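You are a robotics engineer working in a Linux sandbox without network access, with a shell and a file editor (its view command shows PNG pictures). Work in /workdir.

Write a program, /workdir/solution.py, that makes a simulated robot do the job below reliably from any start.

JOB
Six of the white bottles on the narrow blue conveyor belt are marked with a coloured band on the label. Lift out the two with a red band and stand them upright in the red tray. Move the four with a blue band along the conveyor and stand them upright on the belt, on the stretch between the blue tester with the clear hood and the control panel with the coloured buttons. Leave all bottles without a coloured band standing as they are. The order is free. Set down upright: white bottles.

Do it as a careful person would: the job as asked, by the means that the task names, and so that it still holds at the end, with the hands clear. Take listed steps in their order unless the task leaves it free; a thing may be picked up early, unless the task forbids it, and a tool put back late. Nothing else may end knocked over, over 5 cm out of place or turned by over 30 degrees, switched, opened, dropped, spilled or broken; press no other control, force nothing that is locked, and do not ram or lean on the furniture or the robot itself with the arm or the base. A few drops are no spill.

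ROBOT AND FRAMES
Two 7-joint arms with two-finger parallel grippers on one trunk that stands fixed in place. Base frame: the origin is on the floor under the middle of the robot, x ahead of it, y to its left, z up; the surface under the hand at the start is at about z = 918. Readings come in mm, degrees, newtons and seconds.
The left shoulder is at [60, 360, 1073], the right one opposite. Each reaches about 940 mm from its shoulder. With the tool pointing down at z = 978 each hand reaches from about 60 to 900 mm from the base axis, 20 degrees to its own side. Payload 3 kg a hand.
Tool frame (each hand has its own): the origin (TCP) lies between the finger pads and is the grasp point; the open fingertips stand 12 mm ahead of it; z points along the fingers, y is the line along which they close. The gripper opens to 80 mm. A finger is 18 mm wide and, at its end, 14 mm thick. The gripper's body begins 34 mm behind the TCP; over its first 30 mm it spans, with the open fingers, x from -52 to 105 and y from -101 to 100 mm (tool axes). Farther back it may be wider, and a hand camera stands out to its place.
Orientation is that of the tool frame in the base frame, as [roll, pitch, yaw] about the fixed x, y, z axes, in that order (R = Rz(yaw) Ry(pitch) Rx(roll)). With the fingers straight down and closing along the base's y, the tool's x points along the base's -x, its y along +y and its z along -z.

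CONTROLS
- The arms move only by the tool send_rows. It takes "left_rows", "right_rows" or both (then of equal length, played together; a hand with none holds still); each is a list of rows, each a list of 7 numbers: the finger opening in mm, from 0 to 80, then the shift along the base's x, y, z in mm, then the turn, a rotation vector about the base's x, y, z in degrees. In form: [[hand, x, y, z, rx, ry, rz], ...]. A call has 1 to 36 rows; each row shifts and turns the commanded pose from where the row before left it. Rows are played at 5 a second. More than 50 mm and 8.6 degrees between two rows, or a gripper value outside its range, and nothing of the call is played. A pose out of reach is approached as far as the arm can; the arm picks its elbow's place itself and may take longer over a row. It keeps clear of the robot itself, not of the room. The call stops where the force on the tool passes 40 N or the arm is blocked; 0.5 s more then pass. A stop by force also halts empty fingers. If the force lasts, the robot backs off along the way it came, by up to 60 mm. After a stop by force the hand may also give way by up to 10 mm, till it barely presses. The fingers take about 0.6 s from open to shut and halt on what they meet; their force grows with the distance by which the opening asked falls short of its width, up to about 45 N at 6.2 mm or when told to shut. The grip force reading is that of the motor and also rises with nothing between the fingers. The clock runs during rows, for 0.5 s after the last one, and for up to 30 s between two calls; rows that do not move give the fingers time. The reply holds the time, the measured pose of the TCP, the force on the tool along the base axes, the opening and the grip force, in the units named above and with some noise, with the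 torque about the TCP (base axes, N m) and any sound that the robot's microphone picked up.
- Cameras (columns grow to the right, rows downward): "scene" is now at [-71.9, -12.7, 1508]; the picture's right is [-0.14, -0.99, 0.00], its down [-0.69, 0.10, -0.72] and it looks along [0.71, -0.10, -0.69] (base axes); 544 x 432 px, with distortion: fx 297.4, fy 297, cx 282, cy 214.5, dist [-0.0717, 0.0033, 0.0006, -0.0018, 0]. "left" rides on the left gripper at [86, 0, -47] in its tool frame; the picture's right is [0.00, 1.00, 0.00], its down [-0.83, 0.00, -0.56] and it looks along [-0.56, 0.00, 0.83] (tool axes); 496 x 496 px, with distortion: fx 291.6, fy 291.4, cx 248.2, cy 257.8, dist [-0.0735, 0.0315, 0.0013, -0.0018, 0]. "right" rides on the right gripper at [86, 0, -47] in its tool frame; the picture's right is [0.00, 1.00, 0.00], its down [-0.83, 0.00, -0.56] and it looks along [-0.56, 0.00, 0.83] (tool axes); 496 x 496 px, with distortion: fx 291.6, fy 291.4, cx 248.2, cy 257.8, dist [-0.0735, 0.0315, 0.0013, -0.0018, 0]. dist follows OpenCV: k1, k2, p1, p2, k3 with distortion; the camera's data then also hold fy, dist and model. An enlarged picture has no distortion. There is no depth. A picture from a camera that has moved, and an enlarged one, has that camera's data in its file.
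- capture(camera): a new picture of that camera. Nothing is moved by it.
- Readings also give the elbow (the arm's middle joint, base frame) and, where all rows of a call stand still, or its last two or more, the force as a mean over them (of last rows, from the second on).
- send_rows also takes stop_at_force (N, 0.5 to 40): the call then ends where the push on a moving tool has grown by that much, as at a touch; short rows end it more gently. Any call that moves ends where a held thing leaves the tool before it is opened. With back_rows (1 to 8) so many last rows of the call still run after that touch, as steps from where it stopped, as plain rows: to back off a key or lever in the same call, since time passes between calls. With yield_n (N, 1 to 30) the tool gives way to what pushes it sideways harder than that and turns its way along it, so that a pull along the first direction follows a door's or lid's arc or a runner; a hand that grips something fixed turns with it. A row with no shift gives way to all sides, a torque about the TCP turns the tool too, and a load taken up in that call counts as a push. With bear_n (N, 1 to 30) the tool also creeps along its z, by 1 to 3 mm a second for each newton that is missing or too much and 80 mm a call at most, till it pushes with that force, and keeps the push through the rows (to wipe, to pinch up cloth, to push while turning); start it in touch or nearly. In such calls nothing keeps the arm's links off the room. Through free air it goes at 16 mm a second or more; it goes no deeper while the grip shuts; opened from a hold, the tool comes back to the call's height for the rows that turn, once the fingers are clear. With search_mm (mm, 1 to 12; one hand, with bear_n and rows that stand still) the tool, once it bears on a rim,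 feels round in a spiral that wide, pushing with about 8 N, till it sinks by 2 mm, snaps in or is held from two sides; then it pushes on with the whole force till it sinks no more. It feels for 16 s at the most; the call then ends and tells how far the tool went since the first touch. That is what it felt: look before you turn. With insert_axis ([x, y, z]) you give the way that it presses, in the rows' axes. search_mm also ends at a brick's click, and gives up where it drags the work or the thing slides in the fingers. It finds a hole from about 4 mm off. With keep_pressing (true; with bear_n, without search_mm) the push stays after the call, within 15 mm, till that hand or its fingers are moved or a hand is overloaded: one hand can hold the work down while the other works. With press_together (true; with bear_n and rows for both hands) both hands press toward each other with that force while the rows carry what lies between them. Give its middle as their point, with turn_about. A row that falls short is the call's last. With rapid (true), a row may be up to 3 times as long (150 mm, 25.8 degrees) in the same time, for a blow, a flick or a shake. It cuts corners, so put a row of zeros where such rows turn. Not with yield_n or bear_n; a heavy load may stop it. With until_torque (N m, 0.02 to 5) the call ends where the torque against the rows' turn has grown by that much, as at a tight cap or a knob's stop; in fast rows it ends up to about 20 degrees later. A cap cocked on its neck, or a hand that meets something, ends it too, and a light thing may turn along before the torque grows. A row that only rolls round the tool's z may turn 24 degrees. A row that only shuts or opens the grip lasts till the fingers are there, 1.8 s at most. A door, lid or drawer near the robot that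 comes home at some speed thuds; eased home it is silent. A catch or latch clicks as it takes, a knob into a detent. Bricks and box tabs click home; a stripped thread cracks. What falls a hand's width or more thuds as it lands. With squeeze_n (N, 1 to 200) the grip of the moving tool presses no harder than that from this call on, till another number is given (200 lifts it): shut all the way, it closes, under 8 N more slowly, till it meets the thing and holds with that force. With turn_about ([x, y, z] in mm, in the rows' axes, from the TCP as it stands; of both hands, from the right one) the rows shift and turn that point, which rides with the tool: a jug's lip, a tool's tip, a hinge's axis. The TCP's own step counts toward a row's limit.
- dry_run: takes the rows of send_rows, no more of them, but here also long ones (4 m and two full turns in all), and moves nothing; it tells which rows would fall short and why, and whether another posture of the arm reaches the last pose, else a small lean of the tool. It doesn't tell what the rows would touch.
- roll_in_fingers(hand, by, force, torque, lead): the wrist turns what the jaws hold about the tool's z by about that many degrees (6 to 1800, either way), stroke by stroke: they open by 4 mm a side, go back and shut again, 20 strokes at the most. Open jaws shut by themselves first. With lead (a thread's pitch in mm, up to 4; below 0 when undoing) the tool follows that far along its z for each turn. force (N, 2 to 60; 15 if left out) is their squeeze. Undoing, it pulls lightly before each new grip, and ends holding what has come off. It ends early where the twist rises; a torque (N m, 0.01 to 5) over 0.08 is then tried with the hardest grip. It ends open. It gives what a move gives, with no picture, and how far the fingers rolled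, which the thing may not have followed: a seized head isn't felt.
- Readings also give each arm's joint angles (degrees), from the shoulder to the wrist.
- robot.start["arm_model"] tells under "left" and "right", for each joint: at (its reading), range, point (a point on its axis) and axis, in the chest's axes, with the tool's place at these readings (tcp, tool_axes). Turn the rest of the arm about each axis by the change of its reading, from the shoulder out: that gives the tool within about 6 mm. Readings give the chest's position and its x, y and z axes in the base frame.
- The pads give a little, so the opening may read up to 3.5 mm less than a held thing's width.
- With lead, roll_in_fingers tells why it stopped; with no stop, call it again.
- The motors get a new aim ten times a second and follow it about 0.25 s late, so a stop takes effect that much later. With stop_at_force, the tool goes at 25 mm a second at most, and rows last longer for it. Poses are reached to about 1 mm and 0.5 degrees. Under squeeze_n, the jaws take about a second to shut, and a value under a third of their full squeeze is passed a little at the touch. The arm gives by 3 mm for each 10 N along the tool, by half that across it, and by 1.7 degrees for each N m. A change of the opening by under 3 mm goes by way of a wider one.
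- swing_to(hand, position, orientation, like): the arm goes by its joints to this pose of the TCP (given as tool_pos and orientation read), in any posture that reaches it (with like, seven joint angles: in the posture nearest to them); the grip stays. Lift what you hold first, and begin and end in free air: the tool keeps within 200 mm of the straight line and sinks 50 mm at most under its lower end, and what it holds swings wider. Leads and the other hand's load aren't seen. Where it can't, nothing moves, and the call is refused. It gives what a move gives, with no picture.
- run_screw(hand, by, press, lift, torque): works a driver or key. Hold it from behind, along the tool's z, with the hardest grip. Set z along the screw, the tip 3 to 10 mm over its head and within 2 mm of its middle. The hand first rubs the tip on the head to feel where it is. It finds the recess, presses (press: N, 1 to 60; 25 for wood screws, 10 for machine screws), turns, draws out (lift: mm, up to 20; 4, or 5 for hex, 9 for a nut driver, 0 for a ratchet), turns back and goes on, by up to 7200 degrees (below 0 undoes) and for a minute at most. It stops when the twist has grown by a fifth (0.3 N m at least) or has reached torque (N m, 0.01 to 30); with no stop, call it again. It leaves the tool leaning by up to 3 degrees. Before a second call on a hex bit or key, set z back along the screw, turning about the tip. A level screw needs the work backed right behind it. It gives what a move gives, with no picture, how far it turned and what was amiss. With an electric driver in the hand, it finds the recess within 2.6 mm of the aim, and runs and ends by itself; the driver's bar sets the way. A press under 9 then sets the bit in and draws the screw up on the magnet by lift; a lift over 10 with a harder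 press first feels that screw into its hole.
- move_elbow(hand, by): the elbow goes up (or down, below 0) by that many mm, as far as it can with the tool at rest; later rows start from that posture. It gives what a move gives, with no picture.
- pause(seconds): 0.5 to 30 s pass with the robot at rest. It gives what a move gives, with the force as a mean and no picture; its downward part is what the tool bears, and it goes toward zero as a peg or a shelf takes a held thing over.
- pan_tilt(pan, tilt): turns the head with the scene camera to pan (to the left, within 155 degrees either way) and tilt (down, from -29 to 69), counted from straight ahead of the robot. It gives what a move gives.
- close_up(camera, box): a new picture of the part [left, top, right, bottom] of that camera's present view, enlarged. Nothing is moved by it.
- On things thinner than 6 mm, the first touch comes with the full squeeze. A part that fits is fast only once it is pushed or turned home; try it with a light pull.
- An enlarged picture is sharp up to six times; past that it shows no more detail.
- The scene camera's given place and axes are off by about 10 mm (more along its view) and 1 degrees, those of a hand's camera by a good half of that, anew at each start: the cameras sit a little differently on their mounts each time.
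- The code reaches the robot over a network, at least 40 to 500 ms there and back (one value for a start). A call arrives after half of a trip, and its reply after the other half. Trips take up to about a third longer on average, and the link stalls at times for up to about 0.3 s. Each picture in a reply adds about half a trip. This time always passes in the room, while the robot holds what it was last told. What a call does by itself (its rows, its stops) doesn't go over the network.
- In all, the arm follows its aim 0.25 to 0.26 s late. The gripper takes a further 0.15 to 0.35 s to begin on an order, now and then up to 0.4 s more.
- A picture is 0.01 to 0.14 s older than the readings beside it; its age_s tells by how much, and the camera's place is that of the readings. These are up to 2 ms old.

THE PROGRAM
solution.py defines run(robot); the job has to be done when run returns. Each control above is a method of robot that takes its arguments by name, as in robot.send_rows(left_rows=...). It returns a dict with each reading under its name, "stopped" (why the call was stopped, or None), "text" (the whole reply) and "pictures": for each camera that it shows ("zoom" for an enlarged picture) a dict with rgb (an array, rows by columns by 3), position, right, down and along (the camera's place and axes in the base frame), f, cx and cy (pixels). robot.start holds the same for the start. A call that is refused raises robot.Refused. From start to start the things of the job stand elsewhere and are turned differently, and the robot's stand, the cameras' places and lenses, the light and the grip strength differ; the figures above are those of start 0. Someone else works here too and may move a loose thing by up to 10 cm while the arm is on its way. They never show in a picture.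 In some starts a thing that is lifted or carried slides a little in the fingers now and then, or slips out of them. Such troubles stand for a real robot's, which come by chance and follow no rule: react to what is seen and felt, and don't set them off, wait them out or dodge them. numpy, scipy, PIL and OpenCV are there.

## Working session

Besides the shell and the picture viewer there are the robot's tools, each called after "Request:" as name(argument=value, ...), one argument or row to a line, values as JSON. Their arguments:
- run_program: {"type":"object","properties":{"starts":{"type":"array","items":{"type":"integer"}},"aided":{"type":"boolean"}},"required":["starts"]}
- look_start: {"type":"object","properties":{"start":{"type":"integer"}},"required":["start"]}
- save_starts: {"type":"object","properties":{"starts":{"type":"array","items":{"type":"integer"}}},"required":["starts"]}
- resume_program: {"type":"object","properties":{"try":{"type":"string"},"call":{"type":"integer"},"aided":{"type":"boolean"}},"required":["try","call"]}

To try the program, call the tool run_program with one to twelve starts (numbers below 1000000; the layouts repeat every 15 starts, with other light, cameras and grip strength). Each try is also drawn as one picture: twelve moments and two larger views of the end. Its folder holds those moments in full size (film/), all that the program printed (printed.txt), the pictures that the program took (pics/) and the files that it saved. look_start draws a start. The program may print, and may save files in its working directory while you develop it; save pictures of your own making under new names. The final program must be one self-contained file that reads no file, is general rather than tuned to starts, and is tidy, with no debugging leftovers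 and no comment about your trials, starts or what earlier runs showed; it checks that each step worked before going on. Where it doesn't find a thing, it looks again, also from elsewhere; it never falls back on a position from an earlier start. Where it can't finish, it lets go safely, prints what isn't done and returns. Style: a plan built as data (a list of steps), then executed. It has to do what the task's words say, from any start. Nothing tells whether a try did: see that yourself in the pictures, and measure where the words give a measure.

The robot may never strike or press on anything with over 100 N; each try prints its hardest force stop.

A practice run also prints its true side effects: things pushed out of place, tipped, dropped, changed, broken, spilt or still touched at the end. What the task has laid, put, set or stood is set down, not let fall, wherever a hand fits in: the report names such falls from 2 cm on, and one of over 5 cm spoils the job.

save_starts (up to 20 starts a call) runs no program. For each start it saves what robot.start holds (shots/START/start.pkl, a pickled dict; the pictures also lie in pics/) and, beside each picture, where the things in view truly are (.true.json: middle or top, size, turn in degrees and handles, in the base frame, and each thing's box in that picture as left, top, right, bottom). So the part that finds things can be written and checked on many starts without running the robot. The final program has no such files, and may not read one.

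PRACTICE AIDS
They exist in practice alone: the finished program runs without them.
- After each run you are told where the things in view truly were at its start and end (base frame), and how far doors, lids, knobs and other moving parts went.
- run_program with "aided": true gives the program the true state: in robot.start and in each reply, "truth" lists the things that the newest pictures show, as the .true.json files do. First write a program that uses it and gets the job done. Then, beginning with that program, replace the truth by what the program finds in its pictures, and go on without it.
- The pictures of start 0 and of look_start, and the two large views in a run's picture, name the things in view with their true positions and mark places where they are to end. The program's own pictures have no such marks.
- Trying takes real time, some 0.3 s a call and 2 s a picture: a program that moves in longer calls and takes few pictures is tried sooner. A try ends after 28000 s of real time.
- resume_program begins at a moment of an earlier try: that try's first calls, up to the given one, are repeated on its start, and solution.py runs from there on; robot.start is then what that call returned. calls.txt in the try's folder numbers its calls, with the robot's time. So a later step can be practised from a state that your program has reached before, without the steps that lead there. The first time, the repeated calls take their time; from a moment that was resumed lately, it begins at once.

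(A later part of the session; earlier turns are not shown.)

View /workdir/dev/m2.png

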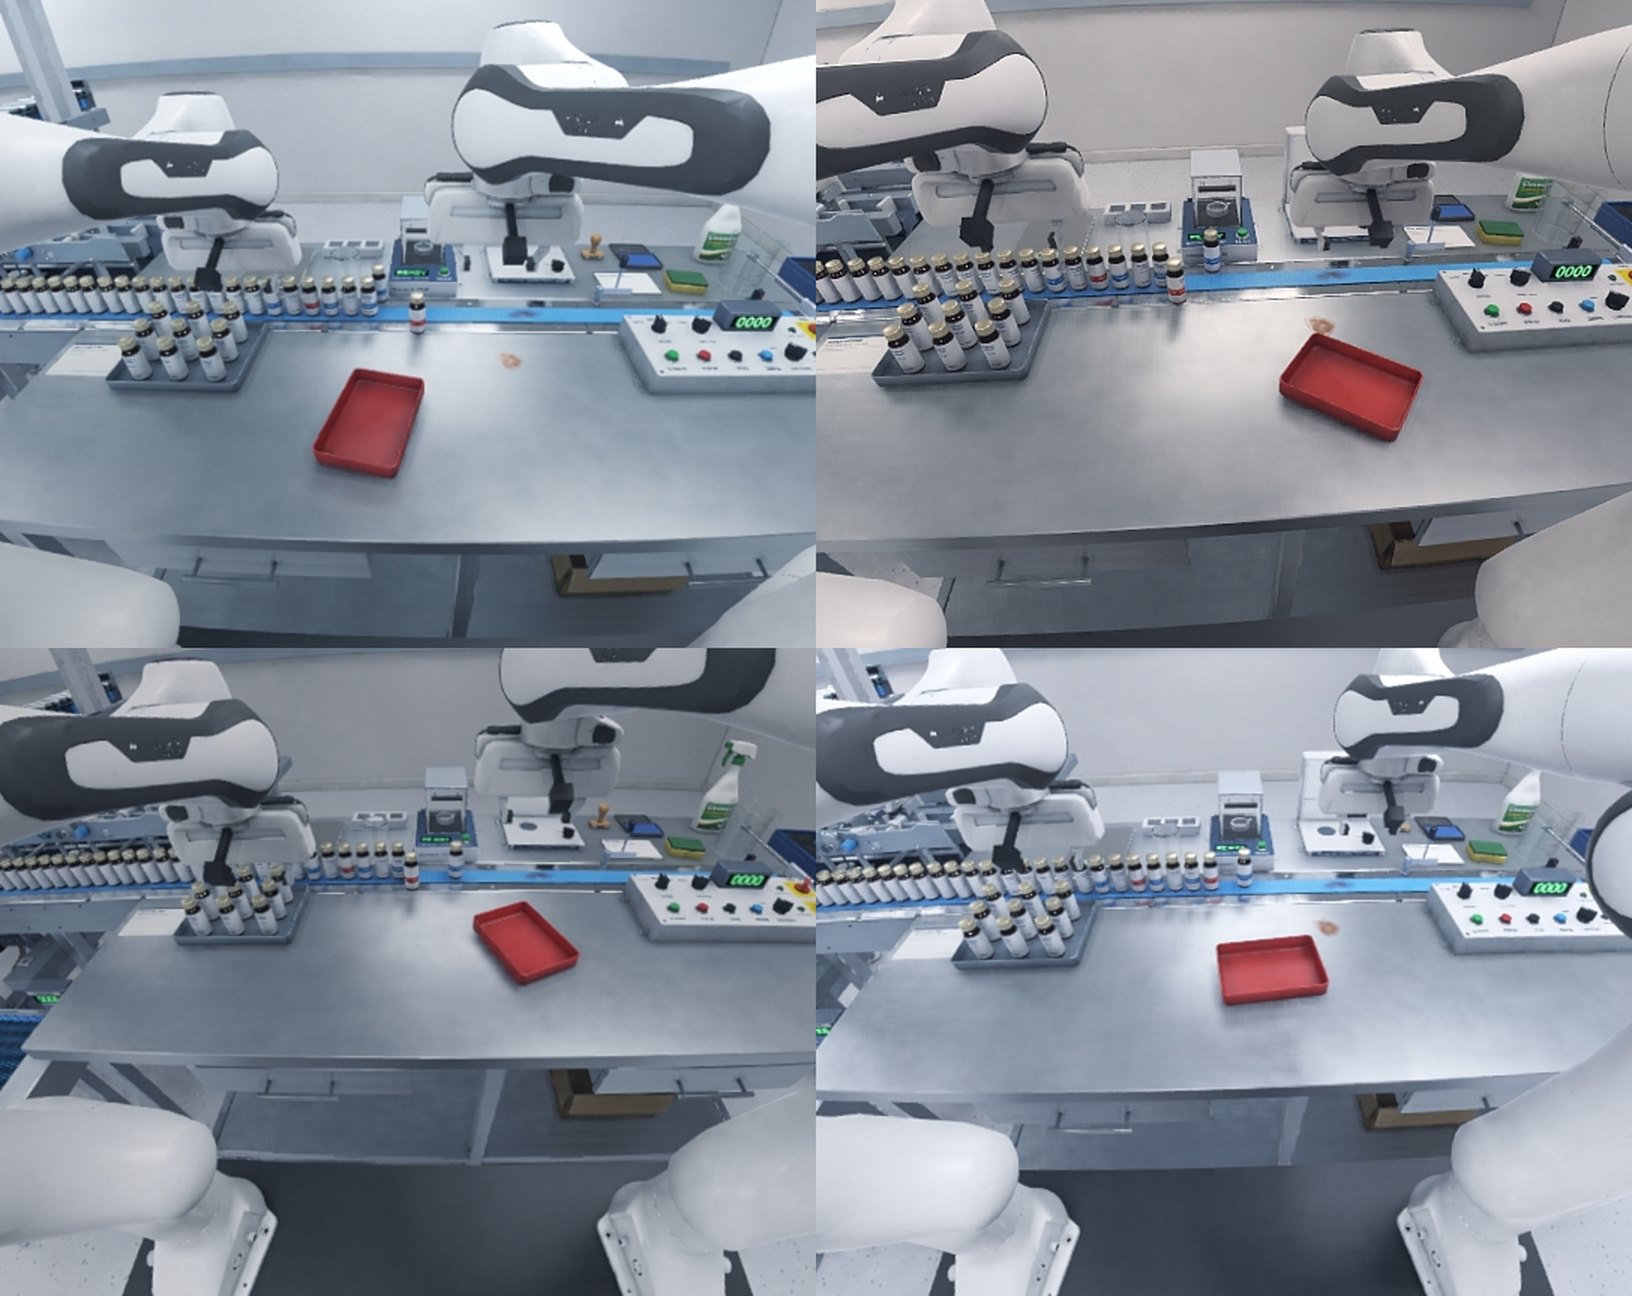

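View /workdir/dev/m3.png

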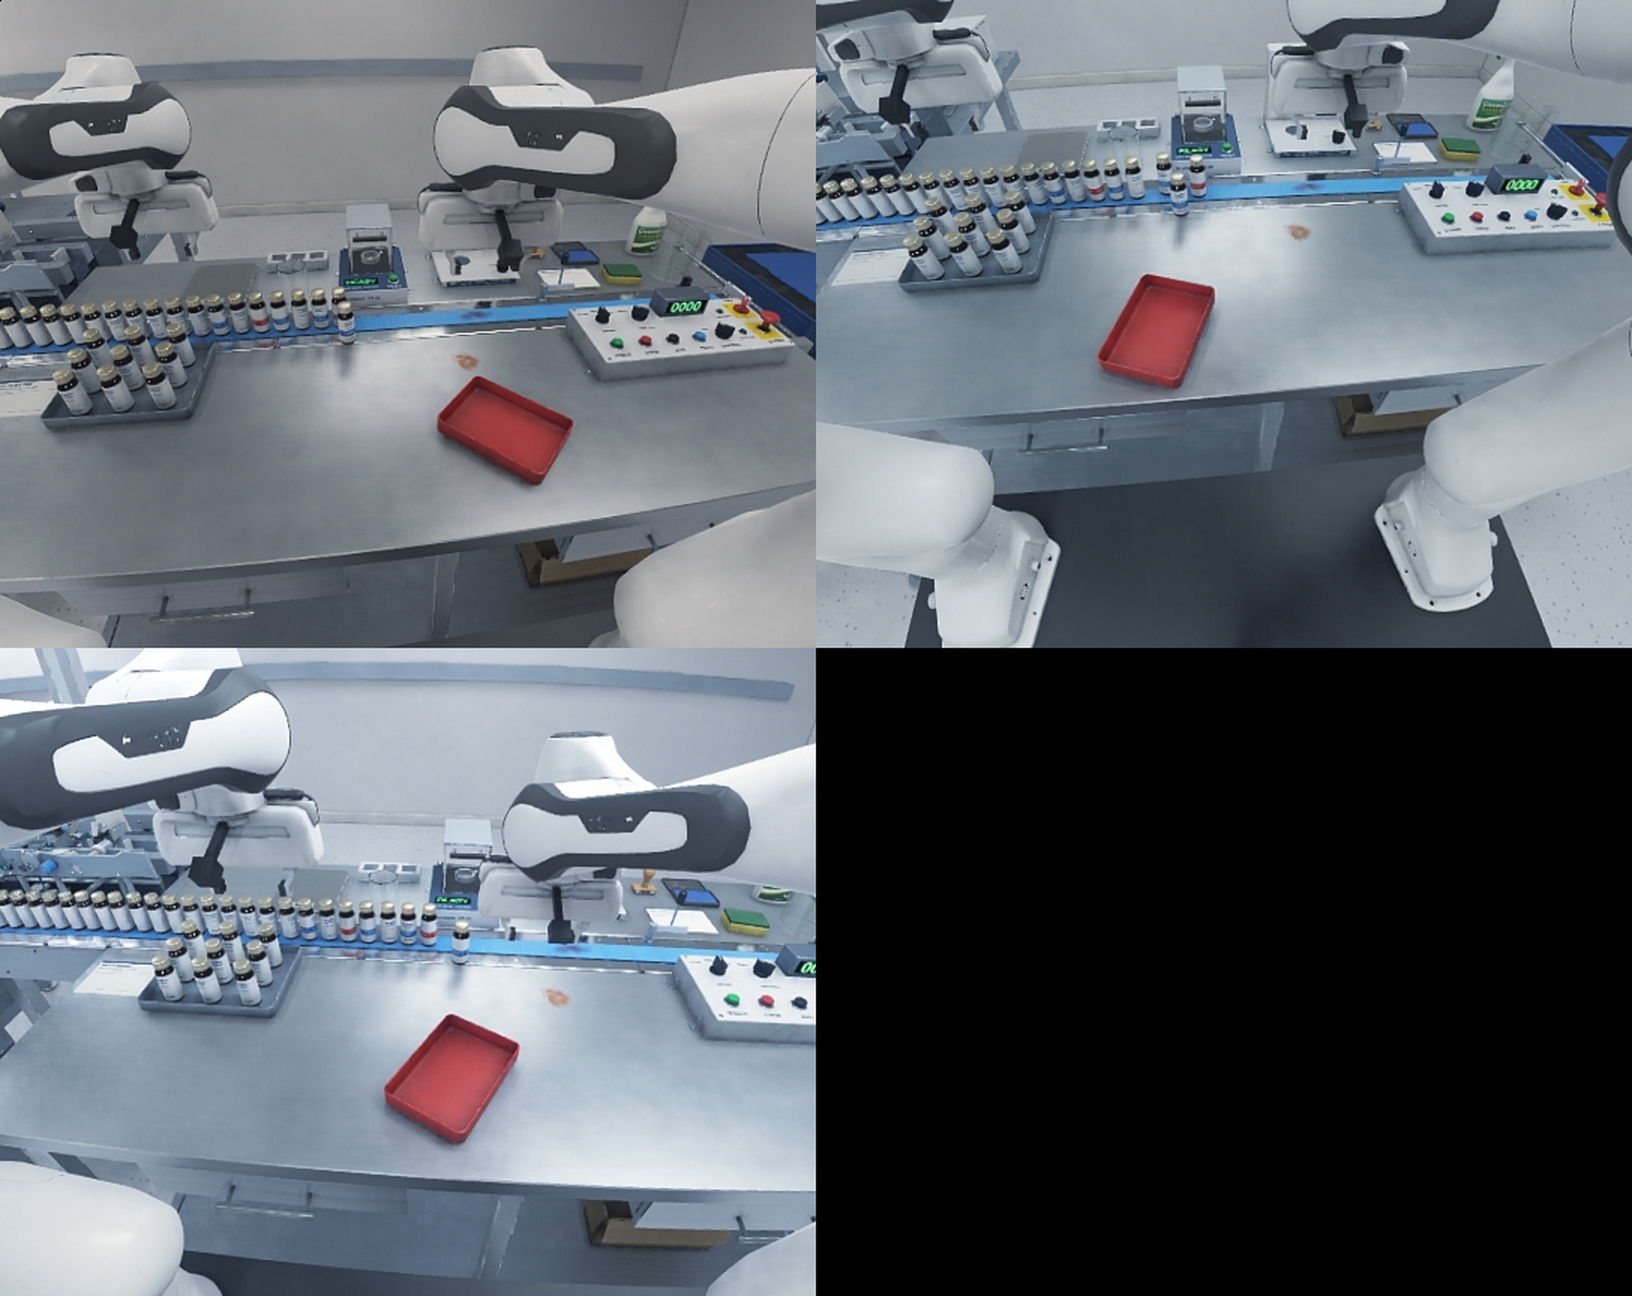

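```bash
cd /workdir; cat > solution.py <<'EOF'
import numpy as np, pickle, time
from scipy.spatial.transform import Rotation as Rot
def run(robot):
    st = robot.start
    print([k for k in st.keys()])
    print(st.get('truth'))
    cur = {h:(np.array(st[h+'_tool_pos']), Rot.from_euler('xyz', st[h+'_orientation'], degrees=True)) for h in ('left','right')}
    log=[]
    def go(h,p,R,g=80):
        p0,R0=cur[h]; p=np.array(p,float)
        d=p-p0; rv=(R*R0.inv()).as_rotvec(degrees=True)
        n=int(max(np.linalg.norm(d)/35,np.linalg.norm(rv)/7))+1
        r=robot.send_rows(**{h+'_rows':[[g,*(d/n),*(rv/n)]]*n})
        print(r['text']); print(list(r.keys()), list(r.get('pictures',{}).keys()))
        cur[h]=(np.array(r[h+'_tool_pos']), Rot.from_euler('xyz', r[h+'_orientation'], degrees=True))
        return r
    def down(yaw,lean=0):
        return Rot.from_euler('z',yaw,degrees=True)*Rot.from_euler('y',-lean,degrees=True)*Rot.from_euler('xyz',[180,0,180],degrees=True)
    def cap(c):
        r=robot.capture(camera=c); log.append(r); print(r['text']); return r
    go('left',[450,450,1250],down(0)); go('right',[450,-450,1250],down(0))
    robot.pan_tilt(pan=0,tilt=35)
    cap('scene')
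    for box in ([150,120,290,231],[240,90,380,201],[340,110,480,221]):
        r=robot.close_up(camera='scene',box=box); log.append(r); print(r['text'])
    go('right',[600,-100,1200],down(0,20)); cap('right')
    go('right',[650,-250,1200],down(40,20)); cap('right')
    go('right',[650,-400,1200],down(0,10)); cap('right')
    go('right',[450,-450,1250],down(0))
    go('left',[600,150,1100],down(0,20)); cap('left')
    go('left',[700,150,1150],down(0,0)); cap('left')
    go('left',[700,150,1150],down(-60,10)); cap('left')
    cap('scene')
    print(robot.dry_run(left_rows=[[80,200,-200,0,0,0,0]]))
    pickle.dump(log,open('log.pkl','wb'))
EOF
```

```text
(no output)
```

Request:
run_program(
  starts=[0],
  aided=true,
)

```text
start 0: the program ran to its end; ended at 34 s after 22 calls; force stops 0; side effects: none; picture: runs/003_start0/film.png
truly, at the start (base frame, mm): reject bottle middle [720.0, 178.0, 966.0], turned 90.0 degrees; red reject tray top [249.0, -150.0, 921.0], turned -96.0 degrees; reject bottle middle [714.0, -106.0, 966.0], turned 177.0 degrees; sample bottle middle [723.0, -27.0, 966.0], turned 120.0 degrees; belt's infeed stretch top [720.0, -330.0, 920.0], turned 0.0 degrees; sample bottle middle [720.0, 43.0, 966.0], turned -90.0 degrees; sample bottle middle [720.0, 133.0, 966.0], turned 180.0 degrees; sample bottle middle [720.0, 268.0, 966.0], turned 0.0 degrees; gold cap middle [554.0, 318.0, 1011.0], turned -96.0 degrees; gold cap middle [615.0, 318.0, 1011.0], turned -113.0 degrees; gold cap middle [496.0, 321.0, 1011.0], turned -89.0 degrees; gold cap middle [720.0, 268.0, 1009.0], turned 0.0 degrees; gold cap middle [722.0, 222.0, 1009.0], turned -63.0 degrees; white bottle middle [554.0, 318.0, 968.0], turned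 -96.0 degrees; white bottle middle [615.0, 318.0, 968.0], turned -113.0 degrees; gold cap middle [616.0, 400.0, 1011.0], turned -90.0 degrees
truly, at the end (base frame, mm): reject bottle middle [720.0, 178.0, 966.0], turned 90.0 degrees; red reject tray top [249.0, -150.0, 921.0], turned -96.0 degrees; reject bottle middle [714.0, -106.0, 966.0], turned 177.0 degrees; sample bottle middle [723.0, -27.0, 966.0], turned 120.0 degrees; belt's infeed stretch top [720.0, -330.0, 920.0], turned 0.0 degrees; sample bottle middle [720.0, 43.0, 966.0], turned -90.0 degrees; sample bottle middle [720.0, 133.0, 966.0], turned 180.0 degrees; sample bottle middle [720.0, 268.0, 966.0], turned 0.0 degrees; gold cap middle [720.0, 133.0, 1009.0], turned 180.0 degrees; gold cap middle [720.0, 178.0, 1009.0], turned 90.0 degrees; gold cap middle [722.0, 87.0, 1009.0], turned -62.0 degrees; gold cap middle [722.0, 222.0, 1009.0], turned -63.0 degrees; gold cap middle [720.0, 43.0, 1009.0], turned -90.0 degrees; gold cap middle [720.0, 268.0, 1009.0], turned 0.0 degrees; white bottle middle [722.0, 87.0, 966.0], turned -62.0 degrees; white bottle middle [722.0, 222.0, 966.0], turned -63.0 degrees
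truly, parts that move: speed dial turns from 0 (shut) to 90 (open) degrees: 45 at the start, 45 to 45 on the way, 45 at the end; stop gate turns from 0 (shut) to 90 (open) degrees: 0 at the start, 0 to 0 on the way, 0 at the end
ll short: row 1 (row 1: the arm is stretched; short by 163.0 mm and 0.0 degrees; no clear posture reaches the last pose from here)', 'left hand would fall short': 'row 1 (row 1: the arm is stretched; short by 163.0 mm and 0.0 degrees; no clear posture reaches the last pose from here)', 'truth': [{'name': 'reject bottle', 'centre': [720.0, 178.0, 966.0], 'size': [35.0, 35.0, 93.0], 'yaw': 90.0, 'tilt': 0, 'foot_top_z': [920.0, 1013.0]}, {'name': 'red reject tray', 'top': [249.0, -150.0, 921.0], 'size': [188.0, 128.0], 'yaw': -96.0}, {'name': 'reject bottle', 'centre': [714.0, -106.0, 966.0], 'size': [35.0, 35.0, 93.0], 'yaw': 177.0, 'tilt': 0, 'foot_top_z': [920.0, 1013.0]}, {'name': 'sample bottle', 'centre': [723.0, -27.0, 966.0], 'size': [35.0, 35.0, 93.0], 'yaw': 120.0, 'tilt': 0, 'foot_top_z': [920.0, 1013.0]}, {'name': "belt's infeed stretch", 'top': [720.0, -330.0, 920.0], 'size': [56.0, 340.0], 'yaw': 0.0}, {'name': 'sample bottle', 'centre': [720.0, 43.0, 966.0], 'size': [35.0, 35.0, 93.0], 'yaw': -90.0, 'tilt': 0, 'foot_top_z': [920.0, 1013.0]}, {'name': 'sample bottle', 'centre': [720.0, 133.0, 966.0], 'size': [35.0, 35.0, 93.0], 'yaw': 180.0, 'tilt': 0, 'foot_top_z': [920.0, 1013.0]}, {'name': 'sample bottle', 'centre': [720.0, 268.0, 966.0], 'size': [35.0, 35.0, 93.0], 'yaw': 0.0, 'tilt': 0, 'foot_top_z': [920.0, 1013.0]}, {'name': 'gold cap', 'centre': [720.0, 133.0, 1009.0], 'size': [28.0, 28.0, 15.0], 'yaw': 180.0, 'tilt': 0, 'foot_top_z': [1001.0, 1016.0]}, {'name': 'gold cap', 'centre': [720.0, 178.0, 1009.0], 'size': [28.0, 28.0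, 15.0], 'yaw': 90.0, 'tilt': 0, 'foot_top_z': [1001.0, 1016.0]}, {'name': 'gold cap', 'centre': [722.0, 87.0, 1009.0], 'size': [28.0, 28.0, 15.0], 'yaw': -62.0, 'tilt': 0, 'foot_top_z': [1001.0, 1016.0]}, {'name': 'gold cap', 'centre': [722.0, 222.0, 1009.0], 'size': [28.0, 28.0, 15.0], 'yaw': -63.0, 'tilt': 0, 'foot_top_z': [1001.0, 1016.0]}, {'name': 'gold cap', 'centre': [720.0, 43.0, 1009.0], 'size': [28.0, 28.0, 15.0], 'yaw': -90.0, 'tilt': 0, 'foot_top_z': [1001.0, 1016.0]}, {'name': 'gold cap', 'centre': [720.0, 268.0, 1009.0], 'size': [28.0, 28.0, 15.0], 'yaw': 0.0, 'tilt': 0, 'foot_top_z': [1001.0, 1016.0]}, {'name': 'white bottle', 'centre': [722.0, 87.0, 966.0], 'size': [35.0, 35.0, 93.0], 'yaw': -62.0, 'tilt': 0, 'foot_top_z': [920.0, 1013.0]}, {'name': 'white bottle', 'centre': [722.0, 222.0, 966.0], 'size': [35.0, 35.0, 93.0], 'yaw': -63.0, 'tilt': 0, 'foot_top_z': [920.0, 1013.0]}], 'pictures': {}}
```

```bash
cd /workdir; ls -la runs/003_start0 runs/003_start0/*/; cat runs/003_start0/calls.txt | cut -c1-200; cut -c1-400 runs/003_start0/printed.txt | sed -n 1,120p
```

```text
runs/003_start0:
total 8868
drwxr-xr-x 4 agent agent    4096 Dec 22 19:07 .
drwxr-xr-x 4 agent agent    4096 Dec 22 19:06 ..
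-rw-r--r-- 1 agent agent     402 Jan  1  1970 calls.txt
drwxr-xr-x 2 agent agent    4096 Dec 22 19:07 film
-rw-r--r-- 1 agent agent 1034064 Jan  1  1970 film.png
-rw-r--r-- 1 agent agent 7998313 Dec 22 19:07 log.pkl
drwxr-xr-x 2 agent agent    4096 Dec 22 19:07 pics
-rw-r--r-- 1 agent agent   16625 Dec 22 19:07 printed.txt
-rw-r--r-- 1 agent agent    1805 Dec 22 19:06 solution.py

runs/003_start0/film/:
total 2540
drwxr-xr-x 2 agent agent   4096 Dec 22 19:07 .
drwxr-xr-x 4 agent agent   4096 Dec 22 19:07 ..
-rw-r--r-- 1 agent agent 232598 Jan  1  1970 00_0s.png
-rw-r--r-- 1 agent agent 213224 Jan  1  1970 01_5s.png
-rw-r--r-- 1 agent agent 213224 Jan  1  1970 02_5s.png
-rw-r--r-- 1 agent agent 219083 Jan  1  1970 03_7s.png
-rw-r--r-- 1 agent agent 211798 Jan  1  1970 04_13s.png
-rw-r--r-- 1 agent agent 210016 Jan  1  1970 05_19s.png
-rw-r--r-- 1 agent agent 210016 Jan  1  1970 06_19s.png
-rw-r--r-- 1 agent agent 202998 Jan  1  1970 07_26s.png
-rw-r--r-- 1 agent agent 205381 Jan  1  1970 08_32s.png
-rw-r--r-- 1 agent agent 216274 Jan  1  1970 09_33s.png
-rw-r--r-- 1 agent agent 216274 Jan  1  1970 10_33s.png
-rw-r--r-- 1 agent agent 216391 Jan  1  1970 11_34s.png

runs/003_start0/pics/:
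total 4160
drwxr-xr-x 2 agent agent   4096 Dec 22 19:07 .
drwxr-xr-x 4 agent agent   4096 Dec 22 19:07 ..
-rw-r--r-- 1 agent agent    269 Jan  1  1970 000_left.json
-rw-r--r-- 1 agent agent 323320 Jan  1  1970 000_left.png
-rw-r--r-- 1 agent agent    275 Jan  1  1970 000_right.json
-rw-r--r-- 1 agent agent 270869 Jan  1  1970 000_right.png
-rw-r--r-- 1 agent agent    274 Jan  1  1970 000_scene.json
-rw-r--r-- 1 agent agent 301761 Jan  1  1970 000_scene.png
-rw-r--r-- 1 agent agent    271 Jan  1  1970 005_scene.json
-rw-r--r-- 1 agent agent 291401 Jan  1  1970 005_scene.png
-rw-r--r-- 1 agent agent    194 Jan  1  1970 006_zoom.json
-rw-r--r-- 1 agent agent 297647 Jan  1  1970 006_zoom.png
-rw-r--r-- 1 agent agent    194 Jan  1  1970 007_zoom.json
-rw-r--r-- 1 agent agent 261761 Jan  1  1970 007_zoom.png
-rw-r--r-- 1 agent agent    195 Jan  1  1970 008_zoom.json
-rw-r--r-- 1 agent agent 274004 Jan  1  1970 008_zoom.png
-rw-r--r-- 1 agent agent    274 Jan  1  1970 011_right.json
-rw-r--r-- 1 agent agent 286639 Jan  1  1970 011_right.png
-rw-r--r-- 1 agent agent    276 Jan  1  1970 013_right.json
-rw-r--r-- 1 agent agent 320348 Jan  1  1970 013_right.png
-rw-r--r-- 1 agent agent    271 Jan  1  1970 016_right.json
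-rw-r--r-- 1 agent agent 278213 Jan  1  1970 016_right.png
-rw-r--r-- 1 agent agent    269 Jan  1  1970 020_left.json
-rw-r--r-- 1 agent agent 313154 Jan  1  1970 020_left.png
-rw-r--r-- 1 agent agent    271 Jan  1  1970 022_left.json
-rw-r--r-- 1 agent agent 318823 Jan  1  1970 022_left.png
-rw-r--r-- 1 agent agent    275 Jan  1  1970 025_left.json
-rw-r--r-- 1 agent agent 344929 Jan  1  1970 025_left.png
-rw-r--r-- 1 agent agent    271 Jan  1  1970 026_scene.json
-rw-r--r-- 1 agent agent 288789 Jan  1  1970 026_scene.png
1 2.4 s send_rows
2 5.0 s send_rows
3 6.7 s pan_tilt
4 7.2 s capture
5 7.9 s close_up
6 8.7 s close_up
7 9.4 s close_up
8 13.0 s send_rows
9 13.5 s capture
10 16.0 s send_rows
11 16.6 s capture
12 19.0 s send_rows
13 19.5 s capture
14 22.3 s send_rows
15 25.7 s send_rows
16 26.3 s capture
17 28.3 s send_rows
18 28.8 s capture
19 31.8 s send_rows
20 32.4 s capture
21 33.1 s capture
22 33.9 s dry_run
['stopped', 'text', 'clock', 'left_tool_pos', 'left_orientation', 'left_wrist_force', 'left_torque', 'left_grip_width', 'left_grip_force', 'left_joint angles', 'left_elbow', 'right_tool_pos', 'right_orientation', 'right_wrist_force', 'right_torque', 'right_grip_width', 'right_grip_force', 'right_joint angles', 'right_elbow', 'chest position', 'chest axes', 'head pan, tilt', 'truth', 'pictures', 'a
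[{'name': 'reject bottle', 'centre': [720.0, 178.0, 966.0], 'size': [35.0, 35.0, 93.0], 'yaw': 90.0, 'tilt': 0, 'foot_top_z': [920.0, 1013.0]}, {'name': 'red reject tray', 'top': [249.0, -150.0, 921.0], 'size': [188.0, 128.0], 'yaw': -96.0}, {'name': 'reject bottle', 'centre': [714.0, -106.0, 966.0], 'size': [35.0, 35.0, 93.0], 'yaw': 177.0, 'tilt': 0, 'foot_top_z': [920.0, 1013.0]}, {'name': 'sam
clock: 2.4
left_tool_pos: [450.9, 448.6, 1249.7]
left_orientation: [-179.9, 0.1, -180.0]
left_wrist_force: [0.1, 0.3, 0.1]
left_torque: [0.01, 0.01, 0.02]
left_grip_width: 79.9
left_grip_force: 0.0
left_joint angles: [-1.2, -28.3, -8.7, 120.3, -4.0, 87.7, -8.8]
left_elbow: [-16.0, 369.7, 1390.0]
right_tool_pos: [531.6, -230.3, 1174.9]
right_orientation: [-180.0, 0.0, 180.0]
right_wrist_force: [0.0, -0.5, -0.2]
right_torque: [-0.03, 0.02, 0.04]
right_grip_width: 79.8
right_grip_force: 0.0
right_joint angles: [6.9, -13.3, 7.7, 117.8, 1.8, 75.3, 13.9]
right_elbow: [69.1, -349.8, 1399.9]
left joints allow a turn about the tool's z of: [260.0, -140.0]
chest position: [0.1, -0.3, 1073.1]
chest axes: [[1.0, 0.0001, -0.0002], [-0.0001, 1.0, 0.0001], [0.0002, -0.0001, 1.0]]
head pan, tilt: [-7.9, 44.0]
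['stopped', 'text', 'clock', 'left_tool_pos', 'left_orientation', 'left_wrist_force', 'left_torque', 'left_grip_width', 'left_grip_force', 'left_joint angles', 'left_elbow', 'right_tool_pos', 'right_orientation', 'right_wrist_force', 'right_torque', 'right_grip_width', 'right_grip_force', 'right_joint angles', 'right_elbow', "left joints allow a turn about the tool's z of", 'chest position', 'ches
clock: 5.0
left_tool_pos: [450.4, 448.9, 1250.0]
left_orientation: [180.0, 0.0, -180.0]
left_wrist_force: [0.4, 0.8, 0.8]
left_torque: [-0.02, 0.02, 0.0]
left_grip_width: 79.9
left_grip_force: 0.0
left_joint angles: [-1.3, -28.3, -8.7, 120.2, -4.1, 87.8, -8.7]
left_elbow: [-16.0, 369.7, 1390.0]
right_tool_pos: [449.2, -450.3, 1249.5]
right_orientation: [179.9, 0.1, -179.9]
right_wrist_force: [0.7, 0.5, -0.5]
right_torque: [-0.01, 0.02, 0.0]
right_grip_width: 79.8
right_grip_force: 0.1
right_joint angles: [-1.8, -28.5, -8.5, 120.5, -3.9, 87.6, -9.2]
right_elbow: [-18.3, -367.1, 1390.8]
right joints allow a turn about the tool's z of: [140.0, -260.0]
chest position: [-0.1, -0.1, 1073.1]
chest axes: [[1.0, 0.0, 0.0], [0.0, 1.0, -0.0001], [0.0, 0.0001, 1.0]]
head pan, tilt: [-7.9, 44.0]
['stopped', 'text', 'clock', 'left_tool_pos', 'left_orientation', 'left_wrist_force', 'left_torque', 'left_grip_width', 'left_grip_force', 'left_joint angles', 'left_elbow', 'right_tool_pos', 'right_orientation', 'right_wrist_force', 'right_torque', 'right_grip_width', 'right_grip_force', 'right_joint angles', 'right_elbow', "right joints allow a turn about the tool's z of", 'chest position', 'che
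taken
3.81 times; it has an f, cx and cy of its own
3.81 times; it has an f, cx and cy of its own
3.63 times; it has an f, cx and cy of its own
clock: 13.0
left_tool_pos: [450.4, 449.1, 1250.1]
left_orientation: [180.0, 0.0, -180.0]
left_wrist_force: [-0.1, 0.5, 0.1]
left_torque: [-0.03, 0.0, -0.03]
left_grip_width: 79.9
left_grip_force: 0.0
left_joint angles: [-1.3, -28.3, -8.7, 120.3, -4.1, 87.7, -8.8]
left_elbow: [-16.0, 369.7, 1390.0]
right_tool_pos: [601.5, -99.5, 1199.9]
right_orientation: [-179.9, 19.9, 179.8]
right_wrist_force: [-0.5, 0.8, -1.1]
right_torque: [0.0, 0.02, -0.02]
right_grip_width: 79.8
right_grip_force: 0.0
right_joint angles: [8.6, -3.9, 18.9, 109.3, -9.5, 57.0, 31.8]
right_elbow: [112.5, -325.8, 1394.3]
right joints allow a turn about the tool's z of: [80.0, -240.0]
chest position: [0.0, -0.1, 1073.1]
chest axes: [[1.0, 0.0001, -0.0001], [-0.0001, 1.0, -0.0001], [0.0001, 0.0001, 1.0]]
head pan, tilt: [-0.1, 35.1]
['stopped', 'text', 'clock', 'left_tool_pos', 'left_orientation', 'left_wrist_force', 'left_torque', 'left_grip_width', 'left_grip_force', 'left_joint angles', 'left_elbow', 'right_tool_pos', 'right_orientation', 'right_wrist_force', 'right_torque', 'right_grip_width', 'right_grip_force', 'right_joint angles', 'right_elbow', "right joints allow a turn about the tool's z of", 'chest position', 'che
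taken
clock: 16.0
left_tool_pos: [450.4, 448.5, 1250.3]
left_orientation: [180.0, 0.0, -180.0]
left_wrist_force: [0.0, 0.4, 0.4]
left_torque: [-0.02, -0.02, 0.0]
left_grip_width: 79.9
left_grip_force: 0.1
left_joint angles: [-1.3, -28.3, -8.6, 120.3, -4.1, 87.8, -8.7]
left_elbow: [-16.0, 369.7, 1390.0]
right_tool_pos: [648.4, -251.1, 1199.7]
right_orientation: [-179.9, 20.0, -139.7]
right_wrist_force: [-0.6, 0.1, 0.6]
right_torque: [-0.02, 0.01, 0.01]
right_grip_width: 79.8
right_grip_force: 0.1
right_joint angles: [3.4, -3.7, 4.3, 109.2, 12.7, 58.0, -37.7]
right_elbow: [121.3, -349.8, 1393.0]
right joints allow a turn about the tool's z of: [150.0, -170.0]
chest position: [0.0, -0.2, 1073.1]
chest axes: [[1.0, -0.0001, 0.0], [0.0001, 1.0, 0.0], [0.0, 0.0, 1.0]]
head pan, tilt: [-0.1, 35.1]
['stopped', 'text', 'clock', 'left_tool_pos', 'left_orientation', 'left_wrist_force', 'left_torque', 'left_grip_width', 'left_grip_force', 'left_joint angles', 'left_elbow', 'right_tool_pos', 'right_orientation', 'right_wrist_force', 'right_torque', 'right_grip_width', 'right_grip_force', 'right_joint angles', 'right_elbow', "right joints allow a turn about the tool's z of", 'chest position', 'che
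taken
clock: 19.0
left_tool_pos: [450.4, 448.8, 1250.3]
left_orientation: [180.0, 0.0, -180.0]
left_wrist_force: [0.4, -0.6, 0.0]
left_torque: [-0.01, 0.03, 0.01]
left_grip_width: 79.9
left_grip_force: 0.1
left_joint angles: [-1.3, -28.3, -8.6, 120.3, -4.1, 87.8, -8.7]
left_elbow: [-16.0, 369.7, 1390.0]
right_tool_pos: [651.2, -399.8, 1200.1]
right_orientation: [180.0, 9.9, 179.7]
right_wrist_force: [-0.3, 1.0, -0.2]
right_torque: [-0.03, 0.01, 0.02]
right_grip_width: 79.8
right_grip_force: 0.0
right_joint angles: [-3.5, -0.9, -0.6, 103.3, 0.7, 67.8, -4.0]
right_elbow: [139.0, -364.6, 1391.0]
right joints allow a turn about the tool's z of: [120.0, -200.0]
chest position: [0.0, 0.0, 1073.1]
chest axes: [[1.0, 0.0, -0.0001], [0.0, 1.0, -0.0002], [0.0001, 0.0002, 1.0]]
head pan, tilt: [-0.1, 35.1]
['stopped', 'text', 'clock', 'left_tool_pos', 'left_orientation', 'left_wrist_force', 'left_torque', 'left_grip_width', 'left_grip_force', 'left_joint angles', 'left_elbow', 'right_tool_pos', 'right_orientation', 'right_wrist_force', 'right_torque', 'right_grip_width', 'right_grip_force', 'right_joint angles', 'right_elbow', "right joints allow a turn about the tool's z of", 'chest position', 'che
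taken
clock: 22.3
```

```bash
cd /workdir; cat > dev/mont.py <<'EOF'
import sys, numpy as np
from PIL import Image, ImageDraw
def mont(files,out,cols=2,scale=1.5):
    ims=[Image.open(f).convert('RGB') for f in files]
    w=max(i.width for i in ims); h=max(i.height for i in ims)
    rows=(len(ims)+cols-1)//cols
    W,H=int(w*scale),int(h*scale)
    M=Image.new('RGB',(W*cols,H*rows))
    for k,(i,f) in enumerate(zip(ims,files)):
        j=i.resize((int(i.width*scale),int(i.height*scale)),Image.LANCZOS)
        ImageDraw.Draw(j).text((4,4),f.split('/')[-1],fill=(255,255,0))
        M.paste(j,((k%cols)*W,(k//cols)*H))
    M.save(out)
if __name__=='__main__':
    mont(sys.argv[4:],sys.argv[1],int(sys.argv[2]),float(sys.argv[3]))
EOF
P=runs/003_start0/pics; python3 dev/mont.py dev/a.png 2 1.5 $P/005_scene.png $P/006_zoom.png $P/007_zoom.png $P/008_zoom.png;  python3 dev/mont.py dev/b.png 3 1.3 $P/011_right.png $P/013_right.png $P/016_right.png $P/020_left.png $P/022_left.png $P/025_left.png; cat $P/006_zoom.json $P/005_scene.json
```

```text
{"position": [-63.6, -0.1, 1523.1], "right": [-0.0013, -1.0, 0.0], "down": [-0.5744, 0.0008, -0.8186], "along": [0.8186, -0.0011, -0.5744], "f": 1133.4, "cx": 513.1, "cy": 369.9, "age_s": 0.109}{"position": [-63.6, -0.1, 1523.1], "right": [-0.0013, -1.0, 0.0], "down": [-0.5744, 0.0008, -0.8186], "along": [0.8186, -0.0011, -0.5744], "f": 297.4, "cx": 282.0, "cy": 214.5, "fy": 297.0, "dist": [-0.0717, 0.0033, 0.0006, -0.0018, 0], "model": "radial", "age_s": 0.09}
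```

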